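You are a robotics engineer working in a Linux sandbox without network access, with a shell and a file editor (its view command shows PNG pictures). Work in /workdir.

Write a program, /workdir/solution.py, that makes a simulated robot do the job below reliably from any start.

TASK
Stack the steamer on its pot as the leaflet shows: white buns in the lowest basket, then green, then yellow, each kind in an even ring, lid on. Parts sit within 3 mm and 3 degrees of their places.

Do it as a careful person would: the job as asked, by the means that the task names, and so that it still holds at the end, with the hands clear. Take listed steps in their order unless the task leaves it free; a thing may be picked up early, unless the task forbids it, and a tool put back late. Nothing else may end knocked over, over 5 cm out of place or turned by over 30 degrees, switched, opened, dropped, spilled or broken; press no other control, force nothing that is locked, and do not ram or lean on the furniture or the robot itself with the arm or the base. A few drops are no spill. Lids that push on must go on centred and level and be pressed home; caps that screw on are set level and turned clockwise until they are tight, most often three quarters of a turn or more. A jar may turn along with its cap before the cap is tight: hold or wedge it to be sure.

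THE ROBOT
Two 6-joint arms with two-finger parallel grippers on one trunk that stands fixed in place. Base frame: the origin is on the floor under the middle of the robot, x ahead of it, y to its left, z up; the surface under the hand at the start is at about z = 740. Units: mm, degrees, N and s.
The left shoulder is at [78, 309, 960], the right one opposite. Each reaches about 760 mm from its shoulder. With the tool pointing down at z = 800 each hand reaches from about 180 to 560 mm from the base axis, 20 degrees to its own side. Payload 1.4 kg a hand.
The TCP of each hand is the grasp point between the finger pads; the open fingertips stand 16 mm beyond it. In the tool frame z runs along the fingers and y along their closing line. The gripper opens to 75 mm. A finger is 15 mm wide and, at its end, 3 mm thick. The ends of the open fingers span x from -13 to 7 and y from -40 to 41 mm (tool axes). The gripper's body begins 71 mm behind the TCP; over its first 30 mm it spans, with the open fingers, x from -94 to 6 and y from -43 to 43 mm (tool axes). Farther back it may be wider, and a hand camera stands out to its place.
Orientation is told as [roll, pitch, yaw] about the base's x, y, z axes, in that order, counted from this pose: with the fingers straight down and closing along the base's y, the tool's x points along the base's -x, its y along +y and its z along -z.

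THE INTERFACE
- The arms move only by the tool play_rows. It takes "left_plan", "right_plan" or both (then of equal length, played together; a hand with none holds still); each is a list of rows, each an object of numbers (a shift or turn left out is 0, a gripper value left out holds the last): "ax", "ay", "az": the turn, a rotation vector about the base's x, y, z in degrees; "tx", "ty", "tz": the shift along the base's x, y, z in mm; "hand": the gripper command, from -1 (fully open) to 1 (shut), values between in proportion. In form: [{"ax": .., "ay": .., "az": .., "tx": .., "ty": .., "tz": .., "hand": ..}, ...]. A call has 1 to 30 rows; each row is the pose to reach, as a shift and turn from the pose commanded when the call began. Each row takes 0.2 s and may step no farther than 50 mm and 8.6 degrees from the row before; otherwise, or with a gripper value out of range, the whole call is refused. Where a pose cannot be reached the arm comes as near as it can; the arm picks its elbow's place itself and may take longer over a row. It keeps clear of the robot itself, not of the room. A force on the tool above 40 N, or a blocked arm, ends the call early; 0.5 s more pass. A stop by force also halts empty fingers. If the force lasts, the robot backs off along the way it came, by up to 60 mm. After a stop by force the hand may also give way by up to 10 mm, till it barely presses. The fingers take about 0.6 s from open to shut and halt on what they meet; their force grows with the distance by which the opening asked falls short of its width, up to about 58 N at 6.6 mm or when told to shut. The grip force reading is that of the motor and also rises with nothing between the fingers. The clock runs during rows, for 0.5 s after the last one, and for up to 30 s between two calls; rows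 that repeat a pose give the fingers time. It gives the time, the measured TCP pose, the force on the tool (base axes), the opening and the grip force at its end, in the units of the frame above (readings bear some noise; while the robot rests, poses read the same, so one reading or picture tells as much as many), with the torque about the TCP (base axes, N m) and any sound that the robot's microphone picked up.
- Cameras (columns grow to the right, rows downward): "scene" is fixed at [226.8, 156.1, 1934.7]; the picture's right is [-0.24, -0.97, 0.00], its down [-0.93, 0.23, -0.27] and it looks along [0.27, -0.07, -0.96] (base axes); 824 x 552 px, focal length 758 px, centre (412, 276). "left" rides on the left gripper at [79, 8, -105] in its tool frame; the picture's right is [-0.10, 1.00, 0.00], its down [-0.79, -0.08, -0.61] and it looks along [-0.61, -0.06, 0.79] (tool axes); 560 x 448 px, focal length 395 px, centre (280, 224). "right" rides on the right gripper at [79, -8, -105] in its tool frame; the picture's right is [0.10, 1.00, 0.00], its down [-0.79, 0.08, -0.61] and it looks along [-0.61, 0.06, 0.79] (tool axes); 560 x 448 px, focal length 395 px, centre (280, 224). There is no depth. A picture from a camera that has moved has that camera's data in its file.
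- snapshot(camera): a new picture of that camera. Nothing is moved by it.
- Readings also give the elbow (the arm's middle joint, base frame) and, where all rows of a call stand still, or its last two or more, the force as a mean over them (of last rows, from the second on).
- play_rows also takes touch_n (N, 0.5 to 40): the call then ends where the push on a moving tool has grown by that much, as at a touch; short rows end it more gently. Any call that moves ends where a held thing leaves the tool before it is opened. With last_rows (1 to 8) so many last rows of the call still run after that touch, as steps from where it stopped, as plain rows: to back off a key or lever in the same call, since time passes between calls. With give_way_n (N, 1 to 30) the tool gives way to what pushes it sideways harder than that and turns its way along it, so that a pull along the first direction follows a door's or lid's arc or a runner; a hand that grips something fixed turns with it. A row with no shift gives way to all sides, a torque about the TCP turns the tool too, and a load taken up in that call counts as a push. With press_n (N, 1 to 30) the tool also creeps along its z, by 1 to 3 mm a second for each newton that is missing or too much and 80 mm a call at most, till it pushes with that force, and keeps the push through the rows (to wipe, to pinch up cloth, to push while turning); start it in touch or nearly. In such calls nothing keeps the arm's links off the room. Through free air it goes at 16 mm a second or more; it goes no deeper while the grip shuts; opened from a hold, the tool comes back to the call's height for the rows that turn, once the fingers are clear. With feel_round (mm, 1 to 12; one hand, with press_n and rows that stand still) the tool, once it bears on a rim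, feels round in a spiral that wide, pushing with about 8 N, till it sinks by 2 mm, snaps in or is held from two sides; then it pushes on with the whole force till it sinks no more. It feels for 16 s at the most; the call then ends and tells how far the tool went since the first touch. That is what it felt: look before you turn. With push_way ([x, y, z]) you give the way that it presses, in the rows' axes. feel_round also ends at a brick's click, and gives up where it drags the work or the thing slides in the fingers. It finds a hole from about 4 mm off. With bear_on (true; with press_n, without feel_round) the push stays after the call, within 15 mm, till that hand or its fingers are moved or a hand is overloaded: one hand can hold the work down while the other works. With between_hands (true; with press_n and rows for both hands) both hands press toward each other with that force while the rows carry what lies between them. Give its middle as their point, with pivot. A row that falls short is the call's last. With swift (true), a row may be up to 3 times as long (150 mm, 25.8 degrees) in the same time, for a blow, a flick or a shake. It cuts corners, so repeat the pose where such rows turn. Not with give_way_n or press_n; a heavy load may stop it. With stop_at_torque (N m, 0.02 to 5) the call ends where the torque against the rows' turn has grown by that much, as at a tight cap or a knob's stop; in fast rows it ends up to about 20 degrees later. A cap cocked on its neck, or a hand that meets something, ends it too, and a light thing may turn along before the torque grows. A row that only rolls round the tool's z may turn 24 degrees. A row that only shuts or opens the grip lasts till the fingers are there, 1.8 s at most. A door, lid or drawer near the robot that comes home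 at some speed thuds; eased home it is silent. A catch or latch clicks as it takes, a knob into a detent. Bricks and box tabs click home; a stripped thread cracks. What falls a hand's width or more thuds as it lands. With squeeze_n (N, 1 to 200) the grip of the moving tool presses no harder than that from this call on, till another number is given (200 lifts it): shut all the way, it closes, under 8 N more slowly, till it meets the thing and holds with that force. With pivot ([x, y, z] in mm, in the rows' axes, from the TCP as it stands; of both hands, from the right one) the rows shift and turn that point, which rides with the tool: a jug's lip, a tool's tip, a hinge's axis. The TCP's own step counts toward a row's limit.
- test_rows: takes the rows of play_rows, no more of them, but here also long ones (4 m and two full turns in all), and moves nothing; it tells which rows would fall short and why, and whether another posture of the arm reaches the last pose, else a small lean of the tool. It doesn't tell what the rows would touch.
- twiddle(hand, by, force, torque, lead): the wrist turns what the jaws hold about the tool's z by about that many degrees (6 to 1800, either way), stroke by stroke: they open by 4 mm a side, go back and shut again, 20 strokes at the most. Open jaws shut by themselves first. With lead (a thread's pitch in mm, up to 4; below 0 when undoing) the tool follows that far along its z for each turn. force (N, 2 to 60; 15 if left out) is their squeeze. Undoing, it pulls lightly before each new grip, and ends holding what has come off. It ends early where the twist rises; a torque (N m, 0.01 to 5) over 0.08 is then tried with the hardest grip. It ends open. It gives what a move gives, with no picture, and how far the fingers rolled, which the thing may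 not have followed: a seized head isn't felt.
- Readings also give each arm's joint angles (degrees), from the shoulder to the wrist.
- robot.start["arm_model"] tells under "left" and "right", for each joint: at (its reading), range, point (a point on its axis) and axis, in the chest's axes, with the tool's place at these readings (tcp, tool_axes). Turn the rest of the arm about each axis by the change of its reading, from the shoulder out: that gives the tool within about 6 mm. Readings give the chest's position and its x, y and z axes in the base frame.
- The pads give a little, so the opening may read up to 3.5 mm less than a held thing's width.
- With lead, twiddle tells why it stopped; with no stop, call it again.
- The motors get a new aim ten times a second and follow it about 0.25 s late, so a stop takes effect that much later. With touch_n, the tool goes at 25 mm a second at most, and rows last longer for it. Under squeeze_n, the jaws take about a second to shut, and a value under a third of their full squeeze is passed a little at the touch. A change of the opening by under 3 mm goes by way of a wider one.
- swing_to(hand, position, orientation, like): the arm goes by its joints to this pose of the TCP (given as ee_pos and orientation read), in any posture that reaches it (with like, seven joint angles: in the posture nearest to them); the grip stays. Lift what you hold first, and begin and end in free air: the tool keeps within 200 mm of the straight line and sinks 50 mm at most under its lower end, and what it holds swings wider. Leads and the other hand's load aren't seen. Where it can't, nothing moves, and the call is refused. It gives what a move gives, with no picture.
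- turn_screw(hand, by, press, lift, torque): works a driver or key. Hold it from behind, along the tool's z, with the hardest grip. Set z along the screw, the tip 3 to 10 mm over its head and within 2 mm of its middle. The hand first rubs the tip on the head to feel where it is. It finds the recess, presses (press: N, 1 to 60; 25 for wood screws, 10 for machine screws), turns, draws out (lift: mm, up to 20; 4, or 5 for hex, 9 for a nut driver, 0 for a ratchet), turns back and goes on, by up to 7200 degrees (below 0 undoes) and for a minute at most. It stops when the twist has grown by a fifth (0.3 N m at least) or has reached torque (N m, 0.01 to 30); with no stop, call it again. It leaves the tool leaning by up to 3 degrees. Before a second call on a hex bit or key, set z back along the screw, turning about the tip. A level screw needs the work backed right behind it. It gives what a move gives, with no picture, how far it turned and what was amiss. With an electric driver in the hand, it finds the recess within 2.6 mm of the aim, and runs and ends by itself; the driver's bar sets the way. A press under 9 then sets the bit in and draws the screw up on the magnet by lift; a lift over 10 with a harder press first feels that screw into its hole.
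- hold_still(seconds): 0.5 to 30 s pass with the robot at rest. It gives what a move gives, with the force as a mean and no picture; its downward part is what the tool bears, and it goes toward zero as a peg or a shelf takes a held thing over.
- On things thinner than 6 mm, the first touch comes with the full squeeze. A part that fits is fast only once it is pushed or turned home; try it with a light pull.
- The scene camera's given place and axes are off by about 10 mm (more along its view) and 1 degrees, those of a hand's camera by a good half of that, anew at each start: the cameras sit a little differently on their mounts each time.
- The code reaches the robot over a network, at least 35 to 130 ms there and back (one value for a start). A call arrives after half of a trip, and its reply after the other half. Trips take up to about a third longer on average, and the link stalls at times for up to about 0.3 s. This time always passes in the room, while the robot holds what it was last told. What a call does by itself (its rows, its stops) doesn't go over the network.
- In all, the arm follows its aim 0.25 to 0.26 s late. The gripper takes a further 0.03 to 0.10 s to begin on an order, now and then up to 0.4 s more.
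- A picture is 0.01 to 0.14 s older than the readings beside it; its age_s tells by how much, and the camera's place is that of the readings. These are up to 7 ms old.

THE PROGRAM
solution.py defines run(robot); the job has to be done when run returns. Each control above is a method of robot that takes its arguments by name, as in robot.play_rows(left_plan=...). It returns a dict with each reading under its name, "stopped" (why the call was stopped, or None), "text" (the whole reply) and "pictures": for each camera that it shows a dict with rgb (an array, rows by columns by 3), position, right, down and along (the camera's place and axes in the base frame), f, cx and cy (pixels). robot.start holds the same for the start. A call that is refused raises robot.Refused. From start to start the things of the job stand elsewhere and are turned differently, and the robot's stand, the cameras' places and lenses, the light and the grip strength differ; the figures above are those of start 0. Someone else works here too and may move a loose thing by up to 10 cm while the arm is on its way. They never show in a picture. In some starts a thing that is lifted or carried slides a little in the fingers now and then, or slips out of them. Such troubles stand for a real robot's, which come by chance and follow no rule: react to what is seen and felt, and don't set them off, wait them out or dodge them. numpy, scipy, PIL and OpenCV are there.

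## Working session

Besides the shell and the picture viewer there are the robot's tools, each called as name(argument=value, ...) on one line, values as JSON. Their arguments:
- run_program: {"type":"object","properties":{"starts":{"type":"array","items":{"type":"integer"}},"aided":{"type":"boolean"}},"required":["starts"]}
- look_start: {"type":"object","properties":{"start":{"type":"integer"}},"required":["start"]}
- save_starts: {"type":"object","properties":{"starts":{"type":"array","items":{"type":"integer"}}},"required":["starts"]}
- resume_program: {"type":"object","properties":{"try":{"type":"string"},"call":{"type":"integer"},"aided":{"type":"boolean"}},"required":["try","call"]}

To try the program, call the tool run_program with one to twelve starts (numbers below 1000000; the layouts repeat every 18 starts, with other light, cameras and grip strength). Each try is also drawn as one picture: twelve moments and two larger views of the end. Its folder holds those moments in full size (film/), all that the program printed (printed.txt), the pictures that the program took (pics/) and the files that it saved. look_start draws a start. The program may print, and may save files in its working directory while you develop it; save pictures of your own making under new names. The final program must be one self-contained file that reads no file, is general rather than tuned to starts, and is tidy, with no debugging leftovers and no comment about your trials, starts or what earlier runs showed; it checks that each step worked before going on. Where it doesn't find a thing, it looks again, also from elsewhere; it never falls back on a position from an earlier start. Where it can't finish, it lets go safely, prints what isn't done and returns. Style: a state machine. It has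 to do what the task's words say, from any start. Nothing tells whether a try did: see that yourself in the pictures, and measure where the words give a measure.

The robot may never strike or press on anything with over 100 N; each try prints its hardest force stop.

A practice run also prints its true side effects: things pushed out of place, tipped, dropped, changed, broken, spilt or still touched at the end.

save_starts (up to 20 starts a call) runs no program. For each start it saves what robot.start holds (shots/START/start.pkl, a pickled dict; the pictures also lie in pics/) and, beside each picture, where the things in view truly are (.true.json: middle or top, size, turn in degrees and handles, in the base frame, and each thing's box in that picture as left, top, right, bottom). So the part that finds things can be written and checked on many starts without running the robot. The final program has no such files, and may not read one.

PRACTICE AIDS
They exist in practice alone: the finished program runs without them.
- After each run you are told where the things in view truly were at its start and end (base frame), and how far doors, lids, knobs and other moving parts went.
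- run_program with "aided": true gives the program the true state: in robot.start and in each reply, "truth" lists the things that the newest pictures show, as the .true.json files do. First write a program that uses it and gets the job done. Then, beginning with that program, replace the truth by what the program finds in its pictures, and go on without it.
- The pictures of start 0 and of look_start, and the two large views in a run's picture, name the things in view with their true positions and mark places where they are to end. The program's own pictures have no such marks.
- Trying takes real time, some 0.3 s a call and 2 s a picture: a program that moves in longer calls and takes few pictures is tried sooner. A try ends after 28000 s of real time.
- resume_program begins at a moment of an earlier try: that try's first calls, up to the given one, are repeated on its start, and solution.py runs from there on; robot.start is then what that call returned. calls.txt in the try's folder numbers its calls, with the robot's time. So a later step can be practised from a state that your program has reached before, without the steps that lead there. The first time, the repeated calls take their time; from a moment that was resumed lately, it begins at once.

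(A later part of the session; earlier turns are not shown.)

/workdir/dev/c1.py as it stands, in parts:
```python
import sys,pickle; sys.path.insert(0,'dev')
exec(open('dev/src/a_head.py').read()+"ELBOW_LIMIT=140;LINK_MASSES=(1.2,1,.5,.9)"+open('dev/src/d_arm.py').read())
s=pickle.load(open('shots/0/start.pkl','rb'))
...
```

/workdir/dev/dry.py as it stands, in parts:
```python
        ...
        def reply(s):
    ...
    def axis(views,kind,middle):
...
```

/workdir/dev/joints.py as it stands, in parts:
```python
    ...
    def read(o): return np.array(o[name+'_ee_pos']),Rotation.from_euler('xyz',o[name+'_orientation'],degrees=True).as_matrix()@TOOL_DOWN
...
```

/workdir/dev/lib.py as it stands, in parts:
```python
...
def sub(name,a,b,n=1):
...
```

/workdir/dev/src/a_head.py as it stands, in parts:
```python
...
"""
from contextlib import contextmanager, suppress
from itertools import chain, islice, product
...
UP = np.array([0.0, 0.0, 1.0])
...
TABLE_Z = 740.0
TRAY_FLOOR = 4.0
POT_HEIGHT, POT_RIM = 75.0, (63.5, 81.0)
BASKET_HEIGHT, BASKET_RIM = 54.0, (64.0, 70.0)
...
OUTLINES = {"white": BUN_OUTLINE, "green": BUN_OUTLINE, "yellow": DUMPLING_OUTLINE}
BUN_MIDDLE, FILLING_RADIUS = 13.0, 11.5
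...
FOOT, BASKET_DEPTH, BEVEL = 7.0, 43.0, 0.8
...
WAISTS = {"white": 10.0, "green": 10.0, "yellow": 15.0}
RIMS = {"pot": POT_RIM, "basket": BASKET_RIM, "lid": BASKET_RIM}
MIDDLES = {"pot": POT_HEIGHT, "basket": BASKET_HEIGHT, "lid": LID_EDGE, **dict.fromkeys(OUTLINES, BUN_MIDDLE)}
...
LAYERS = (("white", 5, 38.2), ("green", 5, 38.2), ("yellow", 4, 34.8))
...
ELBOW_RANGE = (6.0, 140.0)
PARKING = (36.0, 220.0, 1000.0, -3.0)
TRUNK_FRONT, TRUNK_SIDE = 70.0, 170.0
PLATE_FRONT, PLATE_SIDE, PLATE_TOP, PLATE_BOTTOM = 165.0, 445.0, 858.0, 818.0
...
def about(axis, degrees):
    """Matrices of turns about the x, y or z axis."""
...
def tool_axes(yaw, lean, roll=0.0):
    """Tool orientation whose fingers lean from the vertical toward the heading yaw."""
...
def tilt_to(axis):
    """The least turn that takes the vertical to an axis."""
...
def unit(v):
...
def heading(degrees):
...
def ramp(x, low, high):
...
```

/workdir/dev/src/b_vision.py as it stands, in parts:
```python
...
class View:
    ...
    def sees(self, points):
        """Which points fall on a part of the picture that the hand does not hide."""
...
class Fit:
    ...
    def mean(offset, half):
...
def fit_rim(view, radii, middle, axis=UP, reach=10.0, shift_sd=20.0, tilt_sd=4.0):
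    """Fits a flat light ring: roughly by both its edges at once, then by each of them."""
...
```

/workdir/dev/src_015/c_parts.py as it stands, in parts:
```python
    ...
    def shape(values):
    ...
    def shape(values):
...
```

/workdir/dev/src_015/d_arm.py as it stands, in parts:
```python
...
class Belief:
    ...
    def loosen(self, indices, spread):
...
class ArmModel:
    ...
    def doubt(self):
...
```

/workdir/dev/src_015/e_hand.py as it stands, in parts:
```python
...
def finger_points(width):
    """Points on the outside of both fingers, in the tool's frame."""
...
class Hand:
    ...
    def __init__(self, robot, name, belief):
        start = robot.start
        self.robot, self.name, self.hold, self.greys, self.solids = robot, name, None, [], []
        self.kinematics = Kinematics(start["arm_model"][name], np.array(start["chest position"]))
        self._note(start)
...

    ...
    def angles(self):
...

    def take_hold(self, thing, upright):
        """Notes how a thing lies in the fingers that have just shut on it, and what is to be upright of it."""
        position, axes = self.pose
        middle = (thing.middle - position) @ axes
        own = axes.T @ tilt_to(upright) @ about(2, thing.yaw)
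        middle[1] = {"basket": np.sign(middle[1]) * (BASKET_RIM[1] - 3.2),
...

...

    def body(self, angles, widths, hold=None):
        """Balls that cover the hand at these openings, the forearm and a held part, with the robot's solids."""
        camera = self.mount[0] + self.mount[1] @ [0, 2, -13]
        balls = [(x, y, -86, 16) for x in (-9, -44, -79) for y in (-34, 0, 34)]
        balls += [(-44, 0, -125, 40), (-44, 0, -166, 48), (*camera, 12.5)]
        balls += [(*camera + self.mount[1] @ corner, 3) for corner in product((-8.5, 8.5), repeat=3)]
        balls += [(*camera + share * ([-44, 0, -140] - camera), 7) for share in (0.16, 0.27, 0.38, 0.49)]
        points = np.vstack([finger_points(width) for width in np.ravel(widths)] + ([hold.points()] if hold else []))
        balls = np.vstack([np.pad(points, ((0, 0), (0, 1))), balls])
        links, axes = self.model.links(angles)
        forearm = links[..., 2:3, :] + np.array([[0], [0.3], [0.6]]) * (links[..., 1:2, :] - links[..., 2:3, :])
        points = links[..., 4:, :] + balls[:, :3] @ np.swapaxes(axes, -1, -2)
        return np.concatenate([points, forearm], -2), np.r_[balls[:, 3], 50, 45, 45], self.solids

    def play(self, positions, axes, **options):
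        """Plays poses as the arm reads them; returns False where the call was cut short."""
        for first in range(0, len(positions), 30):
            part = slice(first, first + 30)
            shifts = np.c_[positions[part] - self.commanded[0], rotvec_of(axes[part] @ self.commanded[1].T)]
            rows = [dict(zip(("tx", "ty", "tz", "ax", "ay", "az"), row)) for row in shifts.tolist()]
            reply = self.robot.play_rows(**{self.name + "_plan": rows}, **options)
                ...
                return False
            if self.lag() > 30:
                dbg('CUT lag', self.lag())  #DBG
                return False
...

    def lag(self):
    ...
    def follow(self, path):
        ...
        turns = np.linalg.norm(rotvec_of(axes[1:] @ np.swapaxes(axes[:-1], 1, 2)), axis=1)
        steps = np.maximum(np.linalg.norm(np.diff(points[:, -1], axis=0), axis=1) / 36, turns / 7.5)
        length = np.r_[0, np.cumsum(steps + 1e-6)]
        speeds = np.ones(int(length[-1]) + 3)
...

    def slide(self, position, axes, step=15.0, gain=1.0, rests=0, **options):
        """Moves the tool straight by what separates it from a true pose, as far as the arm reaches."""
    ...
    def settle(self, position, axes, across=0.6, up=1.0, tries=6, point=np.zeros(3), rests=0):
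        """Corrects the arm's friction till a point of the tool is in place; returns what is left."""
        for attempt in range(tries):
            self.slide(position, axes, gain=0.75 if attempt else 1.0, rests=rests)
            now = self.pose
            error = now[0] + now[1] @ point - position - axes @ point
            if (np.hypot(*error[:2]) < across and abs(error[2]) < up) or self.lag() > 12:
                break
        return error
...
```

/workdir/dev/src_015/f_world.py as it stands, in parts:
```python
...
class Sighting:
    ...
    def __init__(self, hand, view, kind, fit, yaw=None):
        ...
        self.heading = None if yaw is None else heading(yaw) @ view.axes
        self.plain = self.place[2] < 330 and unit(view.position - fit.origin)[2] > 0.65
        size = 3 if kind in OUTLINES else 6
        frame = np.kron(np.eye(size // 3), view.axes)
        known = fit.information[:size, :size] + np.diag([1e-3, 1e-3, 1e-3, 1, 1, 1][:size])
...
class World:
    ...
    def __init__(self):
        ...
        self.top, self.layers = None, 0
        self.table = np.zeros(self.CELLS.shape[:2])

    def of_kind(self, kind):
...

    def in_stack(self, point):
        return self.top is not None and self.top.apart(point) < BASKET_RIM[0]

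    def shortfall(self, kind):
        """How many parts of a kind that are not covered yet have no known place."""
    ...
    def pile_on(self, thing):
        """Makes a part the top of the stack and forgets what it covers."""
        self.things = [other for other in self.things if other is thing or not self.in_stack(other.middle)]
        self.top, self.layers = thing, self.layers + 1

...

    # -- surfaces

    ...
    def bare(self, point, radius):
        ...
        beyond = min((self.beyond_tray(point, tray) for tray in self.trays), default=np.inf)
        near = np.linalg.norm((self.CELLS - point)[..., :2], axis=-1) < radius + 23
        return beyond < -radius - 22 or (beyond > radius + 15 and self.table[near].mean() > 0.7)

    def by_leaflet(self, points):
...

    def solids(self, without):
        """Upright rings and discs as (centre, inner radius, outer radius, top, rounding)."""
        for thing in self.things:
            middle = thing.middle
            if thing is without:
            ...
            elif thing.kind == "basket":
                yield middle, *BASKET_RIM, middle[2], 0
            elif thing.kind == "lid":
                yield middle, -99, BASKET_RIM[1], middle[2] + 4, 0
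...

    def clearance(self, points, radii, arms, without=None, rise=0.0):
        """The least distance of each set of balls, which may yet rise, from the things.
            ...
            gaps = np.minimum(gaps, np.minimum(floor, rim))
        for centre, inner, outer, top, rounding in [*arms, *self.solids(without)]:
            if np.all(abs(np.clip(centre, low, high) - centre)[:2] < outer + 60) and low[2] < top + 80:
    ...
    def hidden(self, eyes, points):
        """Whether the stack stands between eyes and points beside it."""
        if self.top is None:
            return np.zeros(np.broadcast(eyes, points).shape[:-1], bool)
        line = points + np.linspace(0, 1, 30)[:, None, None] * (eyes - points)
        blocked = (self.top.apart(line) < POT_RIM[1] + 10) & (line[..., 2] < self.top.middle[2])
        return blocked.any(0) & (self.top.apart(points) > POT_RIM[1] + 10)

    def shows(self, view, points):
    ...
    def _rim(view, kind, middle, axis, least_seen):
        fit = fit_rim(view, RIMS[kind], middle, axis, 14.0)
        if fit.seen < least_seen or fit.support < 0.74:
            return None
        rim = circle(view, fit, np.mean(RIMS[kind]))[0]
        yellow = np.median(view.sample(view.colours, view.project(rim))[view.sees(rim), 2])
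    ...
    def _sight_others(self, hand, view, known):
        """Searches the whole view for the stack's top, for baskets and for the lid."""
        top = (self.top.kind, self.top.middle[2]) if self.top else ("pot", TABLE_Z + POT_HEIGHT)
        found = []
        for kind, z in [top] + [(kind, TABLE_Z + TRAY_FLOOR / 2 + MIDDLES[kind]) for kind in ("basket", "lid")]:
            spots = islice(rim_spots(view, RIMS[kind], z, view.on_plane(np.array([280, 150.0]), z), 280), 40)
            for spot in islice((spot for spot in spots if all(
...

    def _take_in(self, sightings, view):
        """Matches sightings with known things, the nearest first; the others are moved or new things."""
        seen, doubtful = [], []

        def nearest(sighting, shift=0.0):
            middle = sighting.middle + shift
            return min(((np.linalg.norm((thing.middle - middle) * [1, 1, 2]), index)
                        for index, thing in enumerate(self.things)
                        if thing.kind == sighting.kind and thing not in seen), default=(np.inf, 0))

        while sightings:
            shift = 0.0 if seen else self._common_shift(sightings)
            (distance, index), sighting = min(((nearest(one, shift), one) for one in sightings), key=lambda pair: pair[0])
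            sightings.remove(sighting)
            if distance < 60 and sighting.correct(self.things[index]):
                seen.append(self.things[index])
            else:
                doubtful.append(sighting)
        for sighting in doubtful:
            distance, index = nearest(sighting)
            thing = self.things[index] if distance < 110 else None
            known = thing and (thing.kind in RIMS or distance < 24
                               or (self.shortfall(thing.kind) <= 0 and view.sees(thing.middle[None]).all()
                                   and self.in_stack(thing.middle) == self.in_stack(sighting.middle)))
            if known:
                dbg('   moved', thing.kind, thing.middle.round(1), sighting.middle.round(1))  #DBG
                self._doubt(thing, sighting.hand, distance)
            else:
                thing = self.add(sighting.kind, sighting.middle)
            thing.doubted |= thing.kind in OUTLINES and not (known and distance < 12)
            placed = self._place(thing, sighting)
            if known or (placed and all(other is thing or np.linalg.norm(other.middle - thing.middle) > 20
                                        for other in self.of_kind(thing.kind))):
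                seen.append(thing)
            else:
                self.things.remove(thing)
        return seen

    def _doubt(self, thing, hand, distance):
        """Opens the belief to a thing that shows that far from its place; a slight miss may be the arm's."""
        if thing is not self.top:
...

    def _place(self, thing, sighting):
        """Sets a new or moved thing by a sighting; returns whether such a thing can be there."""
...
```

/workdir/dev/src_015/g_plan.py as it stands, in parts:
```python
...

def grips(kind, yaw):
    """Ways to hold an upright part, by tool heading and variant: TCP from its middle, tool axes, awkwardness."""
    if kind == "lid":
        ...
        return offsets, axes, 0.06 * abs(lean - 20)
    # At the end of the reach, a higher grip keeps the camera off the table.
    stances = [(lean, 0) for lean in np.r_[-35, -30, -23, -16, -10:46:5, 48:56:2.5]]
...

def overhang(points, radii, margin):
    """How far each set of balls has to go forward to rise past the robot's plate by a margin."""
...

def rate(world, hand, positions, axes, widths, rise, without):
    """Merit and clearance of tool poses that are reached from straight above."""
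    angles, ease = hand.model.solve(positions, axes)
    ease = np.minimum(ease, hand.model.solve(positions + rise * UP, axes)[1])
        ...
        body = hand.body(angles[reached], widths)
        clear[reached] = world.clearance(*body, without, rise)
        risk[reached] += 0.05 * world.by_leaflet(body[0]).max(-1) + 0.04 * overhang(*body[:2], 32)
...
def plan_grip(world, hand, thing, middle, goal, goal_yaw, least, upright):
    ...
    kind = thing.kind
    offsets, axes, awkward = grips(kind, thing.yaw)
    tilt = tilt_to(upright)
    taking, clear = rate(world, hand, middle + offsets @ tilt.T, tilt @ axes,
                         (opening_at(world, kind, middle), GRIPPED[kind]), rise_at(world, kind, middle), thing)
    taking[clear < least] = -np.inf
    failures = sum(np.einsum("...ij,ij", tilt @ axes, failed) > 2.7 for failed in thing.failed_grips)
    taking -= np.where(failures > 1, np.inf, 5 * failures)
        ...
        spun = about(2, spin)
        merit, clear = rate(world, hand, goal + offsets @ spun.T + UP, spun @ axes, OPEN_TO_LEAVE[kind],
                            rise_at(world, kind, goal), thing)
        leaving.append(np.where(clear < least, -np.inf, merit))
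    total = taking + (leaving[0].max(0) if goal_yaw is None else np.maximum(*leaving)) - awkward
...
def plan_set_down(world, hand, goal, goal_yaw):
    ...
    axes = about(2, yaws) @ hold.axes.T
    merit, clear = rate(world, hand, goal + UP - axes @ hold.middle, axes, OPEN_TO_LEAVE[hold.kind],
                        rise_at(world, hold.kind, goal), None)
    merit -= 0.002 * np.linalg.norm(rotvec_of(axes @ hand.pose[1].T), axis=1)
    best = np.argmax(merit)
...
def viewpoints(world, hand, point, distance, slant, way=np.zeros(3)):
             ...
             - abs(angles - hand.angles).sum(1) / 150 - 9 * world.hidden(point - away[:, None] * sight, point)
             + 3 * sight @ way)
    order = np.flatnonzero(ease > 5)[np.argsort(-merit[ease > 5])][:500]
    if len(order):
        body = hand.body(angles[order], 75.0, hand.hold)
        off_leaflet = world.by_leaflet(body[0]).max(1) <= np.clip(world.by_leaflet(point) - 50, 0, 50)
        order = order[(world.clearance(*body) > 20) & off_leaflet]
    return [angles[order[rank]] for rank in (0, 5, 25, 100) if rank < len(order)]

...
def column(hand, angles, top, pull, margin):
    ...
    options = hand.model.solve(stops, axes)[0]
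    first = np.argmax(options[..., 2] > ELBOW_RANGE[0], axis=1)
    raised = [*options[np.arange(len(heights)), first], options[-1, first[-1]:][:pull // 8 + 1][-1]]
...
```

```bash
cd /workdir/dev && python3 - <<'E'
from lib import sub
# ---- hand
sub('e_hand.py','''        self.robot, self.name, self.hold, self.greys, self.solids = robot, name, None, [], []
''','''        self.robot, self.name, self.hold = robot, name, None
        self.greys, self.solids, self.unreached = [], [], []
''')
sub('e_hand.py','''    def take_hold(self, thing, upright):
        """Notes how a thing lies in the fingers that have just shut on it, and what is to be upright of it."""
        position, axes = self.pose
        middle = (thing.middle - position) @ axes
''','''    def take_hold(self, thing, middle, upright):
        """Notes how a thing lies in the fingers that have just shut on it, and what is to be upright of it."""
        position, axes = self.pose
        middle = (middle - position) @ axes
''')
s=open('src/e_hand.py').read()
a=s.index('    def body('); b=s.index('    def play(')
s=s[:a]+'''    def body(self, angles, widths, hold=None):
        """Balls that cover the hand at these openings, the forearm and a held part, with the robot's solids."""
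        balls = [(x, y, -86, 16) for x in (-9, -44, -79) for y in (-34, 0, 34)]
        balls += [(*corner, 3) for corner in product((-94, 6), (-43, 43), (-71, -101))]
        balls += [(-44, 0, -125, 40), (-44, 0, -166, 48)]
        for position, axes in (self.mount, self.given_mount):
            camera = position + axes @ [0, 2, -13]
            balls += [(*camera, 12.5)] + [(*camera + axes @ corner, 3) for corner in product((-8.5, 8.5), repeat=3)]
        balls += [(*camera + share * ([-44, 0, -140] - camera), 7) for share in (0.16, 0.27, 0.38, 0.49)]
        points = np.vstack([finger_points(width) for width in np.ravel(widths)] + ([hold.points()] if hold else []))
        balls = np.vstack([np.pad(points, ((0, 0), (0, 1))), balls])
        links, axes = self.model.links(angles)
        _, elbow, end, wrist, tcp = np.moveaxis(links, -2, 0)
        motor = 40 * np.cross(unit(wrist - end), heading(angles[..., 0] + 90))
        arm = np.stack([end, end + 0.3 * (elbow - end), end + 0.6 * (elbow - end), wrist + motor,
                        (wrist + end) / 2 + motor], -2)
        points = tcp[..., None, :] + balls[:, :3] @ np.swapaxes(axes, -1, -2)
        return np.concatenate([points, arm], -2), np.r_[balls[:, 3], 52, 45, 45, 46, 46], self.solids

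'''+s[b:]
open('src/e_hand.py','w').write(s)
sub('e_hand.py','''            if self.lag() > 30:
                dbg('CUT lag', self.lag())  #DBG''','''            if self.lag() > 25 or "leant on" in reply["text"]:
                dbg('CUT lag', self.lag(), "leant on" in reply["text"])  #DBG''')
sub('e_hand.py','''        steps = np.maximum(np.linalg.norm(np.diff(points[:, -1], axis=0), axis=1) / 36, turns / 7.5)
''','''        steps = np.max([np.linalg.norm(np.diff(points[:, -1], axis=0), axis=1) / 36, turns / 7.5,
                        abs(np.diff(path[:, 2])) / np.interp(path[1:, 2], (15, 60), (3, 7))], axis=0)
''')
sub('e_hand.py','''    def slide(self, position''','''    def back_off(self, path):
        """Goes some way back along a path on which the arm was stopped."""
        reached = np.argmin(abs(path - self.angles).sum(1))
        self.unreached.append(path[-1])
        self.follow(np.vstack([self.angles, path[:reached + 1][::-1][:15]]))

    def slide(self, position''')
sub('e_hand.py','''        for attempt in range(tries):
            self.slide(position, axes, gain=0.75 if attempt else 1.0, rests=rests)
            now = self.pose
            error = now[0] + now[1] @ point - position - axes @ point
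            if (np.hypot(*error[:2]) < across and abs(error[2]) < up) or self.lag() > 12:
''','''        for attempt in range(tries):
            free = self.slide(position, axes, gain=0.7 if attempt else 1.0, rests=rests)
            now = self.pose
            error = now[0] + now[1] @ point - position - axes @ point
            if (np.hypot(*error[:2]) < across and abs(error[2]) < up) or self.lag() > 12 or not free:
''')
# ---- world
sub('f_world.py','''        self.plain = self.place[2] < 330 and unit(view.position - fit.origin)[2] > 0.65
''','''        self.plain = self.place[2] < 330 and unit(view.position - fit.origin)[2] > 0.65
        self.telling = kind in OUTLINES or fit.seen > (0.45 if self.plain else 0.7)
''')
sub('f_world.py','''        self.table = np.zeros(self.CELLS.shape[:2])
''','''        self.table, self.blocked = np.zeros(self.CELLS.shape[:2]), []
''')
sub('f_world.py','''    def in_stack(self, point):''','''    def forget(self, *things):
        self.things = [thing for thing in self.things if thing not in things]

    def in_stack(self, point):''')
sub('f_world.py','''    def shortfall(self, kind):''','''    def on_top(self):
        """The things that lie in or on the top part of the stack."""
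        return [thing for thing in self.things if thing is not self.top and self.in_stack(thing.middle)]

    def uncovered(self):
        """All things but the top of the stack while a basket or the lid lies on it."""
        covered = any(thing.kind in RIMS for thing in self.on_top())
        return [thing for thing in self.things if not (covered and thing is self.top)]

    def shortfall(self, kind):''')
s=open('src/f_world.py').read()
a=s.index('        self.things = [other for other in self.things if other is thing or not self.in_stack(other.middle)]\n        self.top'); b=s.index('    # -- surfaces')
s=s[:a]+'''        self.forget(self.top, *(other for other in self.on_top() if other is not thing))
        self.top, self.layers = thing, self.layers + 1

'''+s[b:]
open('src/f_world.py','w').write(s)
sub('a_head.py','from contextlib import contextmanager, suppress','from contextlib import suppress')
sub('f_world.py','''        near = np.linalg.norm((self.CELLS - point)[..., :2], axis=-1) < radius + 23
        return beyond < -radius - 22 or (beyond > radius + 15 and self.table[near].mean() > 0.7)
''','''        table = self.table[np.linalg.norm((self.CELLS - point)[..., :2], axis=-1) < radius + 23].mean()
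        return (all(np.hypot(*(point - other)[:2]) > radius + 40 for other in self.blocked)
                and ((beyond < -radius - 25 and table < 0.25) or (beyond > radius + 20 and table > 0.8)))
''')
sub('f_world.py','''    def solids(self, without):
        """Upright rings and discs as (centre, inner radius, outer radius, top, rounding)."""''','''    def solids(self, without, berth):
        """Upright rings and discs as (centre, inner radius, outer radius, top, rounding).

        Baskets are hollow where no berth is asked for, which is kept from the stack.
        """''')
sub('f_world.py','''                yield middle, *BASKET_RIM, middle[2], 0
''','''                inner = BASKET_RIM[0] if berth is None else -99
                yield middle, inner, BASKET_RIM[1], middle[2], berth if berth and thing is self.top else 0
''')
sub('f_world.py','''    def clearance(self, points, radii, arms, without=None, rise=0.0):''','''    def clearance(self, points, radii, arms, without=None, rise=0.0, berth=0.0):''')
sub('f_world.py','*self.solids(without)]','*self.solids(without, berth)]')
sub('f_world.py','''        """Whether the stack stands between eyes and points beside it."""
        if self.top is None:
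            return np.zeros(np.broadcast(eyes, points).shape[:-1], bool)
        line = points + np.linspace(0, 1, 30)[:, None, None] * (eyes - points)
        blocked = (self.top.apart(line) < POT_RIM[1] + 10) & (line[..., 2] < self.top.middle[2])
        return blocked.any(0) & (self.top.apart(points) > POT_RIM[1] + 10)
''','''        """Whether the robot's plate or the stack stands between eyes and points beside it."""
        line = points + np.multiply.outer(np.linspace(0, 1, 30), eyes - points)
        x, y, z = np.moveaxis(line, -1, 0)
        blocked = (x < PLATE_FRONT + 8) & (abs(y) < PLATE_SIDE) & (z > PLATE_BOTTOM - 8) & (z < PLATE_TOP + 8)
        if self.top:
            blocked |= ((self.top.apart(line) < POT_RIM[1] + 10) & (z < self.top.middle[2])
                        & (self.top.apart(points) > POT_RIM[1] + 10))
        return blocked.any(0)
''')
sub('f_world.py','''        for thing in self.things:
            if thing.kind in RIMS and view.sees''','''        for thing in self.uncovered():
            if thing.kind in RIMS and view.sees''')
sub('f_world.py','''        fit = fit_rim(view, RIMS[kind], middle, axis, 14.0)
        if fit.seen < least_seen or fit.support < 0.74:
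            return None
''','''        for reach in (14.0, 28.0):
            fit = fit_rim(view, RIMS[kind], middle, axis, reach)
            if fit.seen < least_seen or fit.support > 0.72 or np.linalg.norm(middle - view.position) > 280:
                break
        if fit.seen < least_seen or fit.support < 0.72:
            return None
''')
sub('f_world.py','''        """Searches the whole view for the stack's top, for baskets and for the lid."""
        top = (self.top.kind, self.top.middle[2]) if self.top else ("pot", TABLE_Z + POT_HEIGHT)
        found = []
        for kind, z in [top] + [(kind, TABLE_Z + TRAY_FLOOR / 2 + MIDDLES[kind]) for kind in ("basket", "lid")]:
''','''        """Searches the whole view for the stack's top, for a part on it, and for baskets and the lid on the table."""
        levels, found = [("pot", TABLE_Z + POT_HEIGHT)], []
        if self.top:
            following = "basket" if self.layers < len(LAYERS) else "lid"
            levels = [(self.top.kind, self.top.middle[2]), (following, self.top.middle[2] + MIDDLES[following] - FOOT)]
        for kind, z in levels + [(kind, TABLE_Z + TRAY_FLOOR / 2 + MIDDLES[kind]) for kind in ("basket", "lid")]:
''')
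s=open('src/f_world.py').read()
a=s.index('    def _take_in('); b=s.index('    def _place(')
s=s[:a]+'''    def _take_in(self, sightings, view):
        """Matches sightings with known things, the nearest first; the others are moved or new things."""
        seen, doubtful = [], []

        def nearest(sighting, shift=0.0):
            middle = sighting.middle + shift
            return min(((np.linalg.norm((thing.middle - middle) * [1, 1, 2]), thing) for thing in self.uncovered()
                        if thing.kind == sighting.kind and thing not in seen),
                       key=lambda pair: pair[0], default=(np.inf, None))

        while sightings:
            shift = 0.0 if seen else self._common_shift(sightings)
            sighting = min(sightings, key=lambda one: nearest(one, shift)[0])
            sightings.remove(sighting)
            distance, thing = nearest(sighting, shift)
            if distance < 60 and sighting.correct(thing):
                seen.append(thing)
            elif sighting.telling or distance > 60:
                doubtful.append(sighting)
        for sighting in doubtful:
            distance, thing = nearest(sighting)
            if distance < 110 and self._may_have_moved(thing, sighting, distance, view):
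                dbg('   moved', thing.kind, thing.middle.round(1), sighting.middle.round(1))  #DBG
                self._move(thing, sighting, distance)
                seen.append(thing)
            else:
                thing = self.add(sighting.kind, sighting.middle)
                thing.doubted = thing.kind in OUTLINES
                if self._place(thing, sighting) and all(
                        other is thing or np.linalg.norm(other.middle - thing.middle) > 20
                        for other in self.of_kind(thing.kind)):
                    seen.append(thing)
                else:
                    self.forget(thing)
        return seen

    def _may_have_moved(self, thing, sighting, distance, view):
        if thing.kind in RIMS:
            return thing is not self.top or abs(sighting.middle[2] - thing.middle[2]) < 25
        return distance < 24 or (self.shortfall(thing.kind) <= 0 and view.sees(thing.middle[None]).all()
                                 and self.in_stack(thing.middle) == self.in_stack(sighting.middle))

    def _move(self, thing, sighting, distance):
        """Sets anew a thing that shows that far from its place; a slight miss of the stack may be the arm's."""
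        riders, before, yaw = self.on_top() if thing is self.top else [], thing.middle, thing.yaw
        if thing is self.top:
            self.belief.loosen(thing.indices, [1.5, 1.5, 0, 0.5] if distance < 6 else [30, 30, 0, distance])
            sighting.hand.model.doubt()
        else:
            self.belief.loosen(thing.indices, [30, 30, 5, distance])
        thing.doubted |= thing.kind in OUTLINES and distance > 12
        self._place(thing, sighting)
        for rider in riders:
            self.belief.mean[rider.indices[:3]] = thing.middle + about(2, thing.yaw - yaw) @ (rider.middle - before)
            self.belief.loosen(rider.indices[:2], distance / 3)

'''+s[b:]
open('src/f_world.py','w').write(s)
# ---- plan
s=open('src/g_plan.py').read()
a=s.index("    # At the end of the reach, a higher grip"); b=s.index('def overhang(')
s=s[:a]+'''    # Leaning fingers reach past the bun's axis. At the end of the reach, a higher grip keeps the camera off the table.
    stances = [(lean, 0, 4 * ramp(lean, 15, 45)) for lean in np.r_[-35, -30, -23, -16, -10:46:5, 48:56:2.5]]
    stances += [(lean, higher, past) for lean in np.arange(53, 62, 2.0)
                for higher, past in ([(3, 4), (6, 4), (9, 4), (3, 1), (6, 1)] if strained else [(3, 4)])]
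    lean, higher, past, roll = np.array([(*stance, roll) for stance in stances
                                         for roll in ([0] if kind == "yellow" else [0, -7, 7])]).T
    axes = tool_axes(YAWS, lean, roll)
    offsets = (WAISTS[kind] - BUN_MIDDLE + higher[:, None]) * UP - axes @ [0, 0, 10.5] + past[:, None] * heading(YAWS)
    lowest = (axes[..., 2, :] @ finger_points(OPEN_TO_TAKE[kind]).T).min(-1) + offsets[..., 2] + BUN_MIDDLE
    offsets[..., 2] += np.maximum(2.8 - lowest, 0)
    awkward = 0.02 * abs(lean - 10) + 0.1 * np.maximum(-10 - lean, 0) + 0.25 * higher
    return offsets, axes, awkward + (lean > 50) * (4 - past)


'''+s[b:]
open('src/g_plan.py','w').write(s)
sub('g_plan.py','''def grips(kind, yaw):
    """Ways to hold an upright part, by tool heading and variant: TCP from its middle, tool axes, awkwardness."""''','''def grips(kind, yaw, strained):
    """Ways to hold an upright part, by tool heading and variant: TCP from its middle, tool axes, awkwardness."""''')
sub('g_plan.py','''def rate(world, hand, positions, axes, widths, rise, without):
    """Merit and clearance of tool poses that are reached from straight above."""
    angles, ease''','''def berth_at(world, point):
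    """The room that a hand leaves to the stack while it works at a point, or None where it works in the stack."""
    return None if world.in_stack(point) else 10.0


def rate(world, hand, kind, point, positions, axes, widths, without):
    """Merit and clearance of tool poses for a part at a point, which are reached from straight above."""
    rise = rise_at(world, kind, point)
    angles, ease''')
sub('g_plan.py','world.clearance(*body, without, rise)','world.clearance(*body, without, rise, berth_at(world, point))')
sub('g_plan.py','''    offsets, axes, awkward = grips(kind, thing.yaw)
    tilt = tilt_to(upright)
    taking, clear = rate(world, hand, middle + offsets @ tilt.T, tilt @ axes,
                         (opening_at(world, kind, middle), GRIPPED[kind]), rise_at(world, kind, middle), thing)
    taking[clear < least] = -np.inf
''','''    offsets, axes, awkward = grips(kind, thing.yaw, least < 2)
    tilt = tilt_to(upright)
    taking, clear = rate(world, hand, kind, middle, middle + offsets @ tilt.T, tilt @ axes,
                         (opening_at(world, kind, middle), GRIPPED[kind]), thing)
    taking[clear < least] = -np.inf
    taking -= world.hidden(middle + offsets @ tilt.T + 40 * UP + tilt @ axes @ hand.mount[0], middle)
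''')
sub('g_plan.py','''        merit, clear = rate(world, hand, goal + offsets @ spun.T + UP, spun @ axes, OPEN_TO_LEAVE[kind],
                            rise_at(world, kind, goal), thing)
''','''        merit, clear = rate(world, hand, kind, goal, goal + offsets @ spun.T + UP, spun @ axes,
                            OPEN_TO_LEAVE[kind], thing)
''')
sub('g_plan.py','''    merit, clear = rate(world, hand, goal + UP - axes @ hold.middle, axes, OPEN_TO_LEAVE[hold.kind],
                        rise_at(world, hold.kind, goal), None)
''','''    merit, clear = rate(world, hand, hold.kind, goal, goal + UP - axes @ hold.middle, axes,
                        OPEN_TO_LEAVE[hold.kind], None)
''')
sub('g_plan.py','''             + 3 * sight @ way)
    order = np.flatnonzero(ease > 5)[np.argsort(-merit[ease > 5])][:500]
''','''             + 3 * sight @ way)
    for unreached in hand.unreached:
        ease[abs(angles - unreached)[:, :3].max(1) < 8] = 0
    order = np.flatnonzero(ease > 5)[np.argsort(-merit[ease > 5])][:500]
''')
sub('g_plan.py','''        order = order[(world.clearance(*body) > 20) & off_leaflet]
''','''        over_table = (abs(body[0][..., 1]) + body[1]).max(1) < max(ROOM_SIDE, abs(point[1]) + 30)
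        order = order[(world.clearance(*body) > 20) & off_leaflet & over_table]
''')
sub('a_head.py','TRUNK_FRONT, TRUNK_SIDE = 70.0, 170.0','TRUNK_FRONT, TRUNK_SIDE, ROOM_SIDE = 70.0, 170.0, 660.0')
sub('g_plan.py','first = np.argmax(options[..., 2] > ELBOW_RANGE[0], axis=1)','first = np.argmax(options[..., 2] > 14, axis=1)')
E
grep -n "_doubt\|leaving_out\|things.remove" src/*.py
```

```text
src/h_job.py:241:        self.world.things.remove(pot)
src/h_job.py:311:        world.things.remove(thing)
src/h_job.py:327:            self.world.things.remove(thing)
src/h_job.py:342:            self.world.things.remove(thing)
src/h_job.py:466:        with world.leaving_out(below):
```

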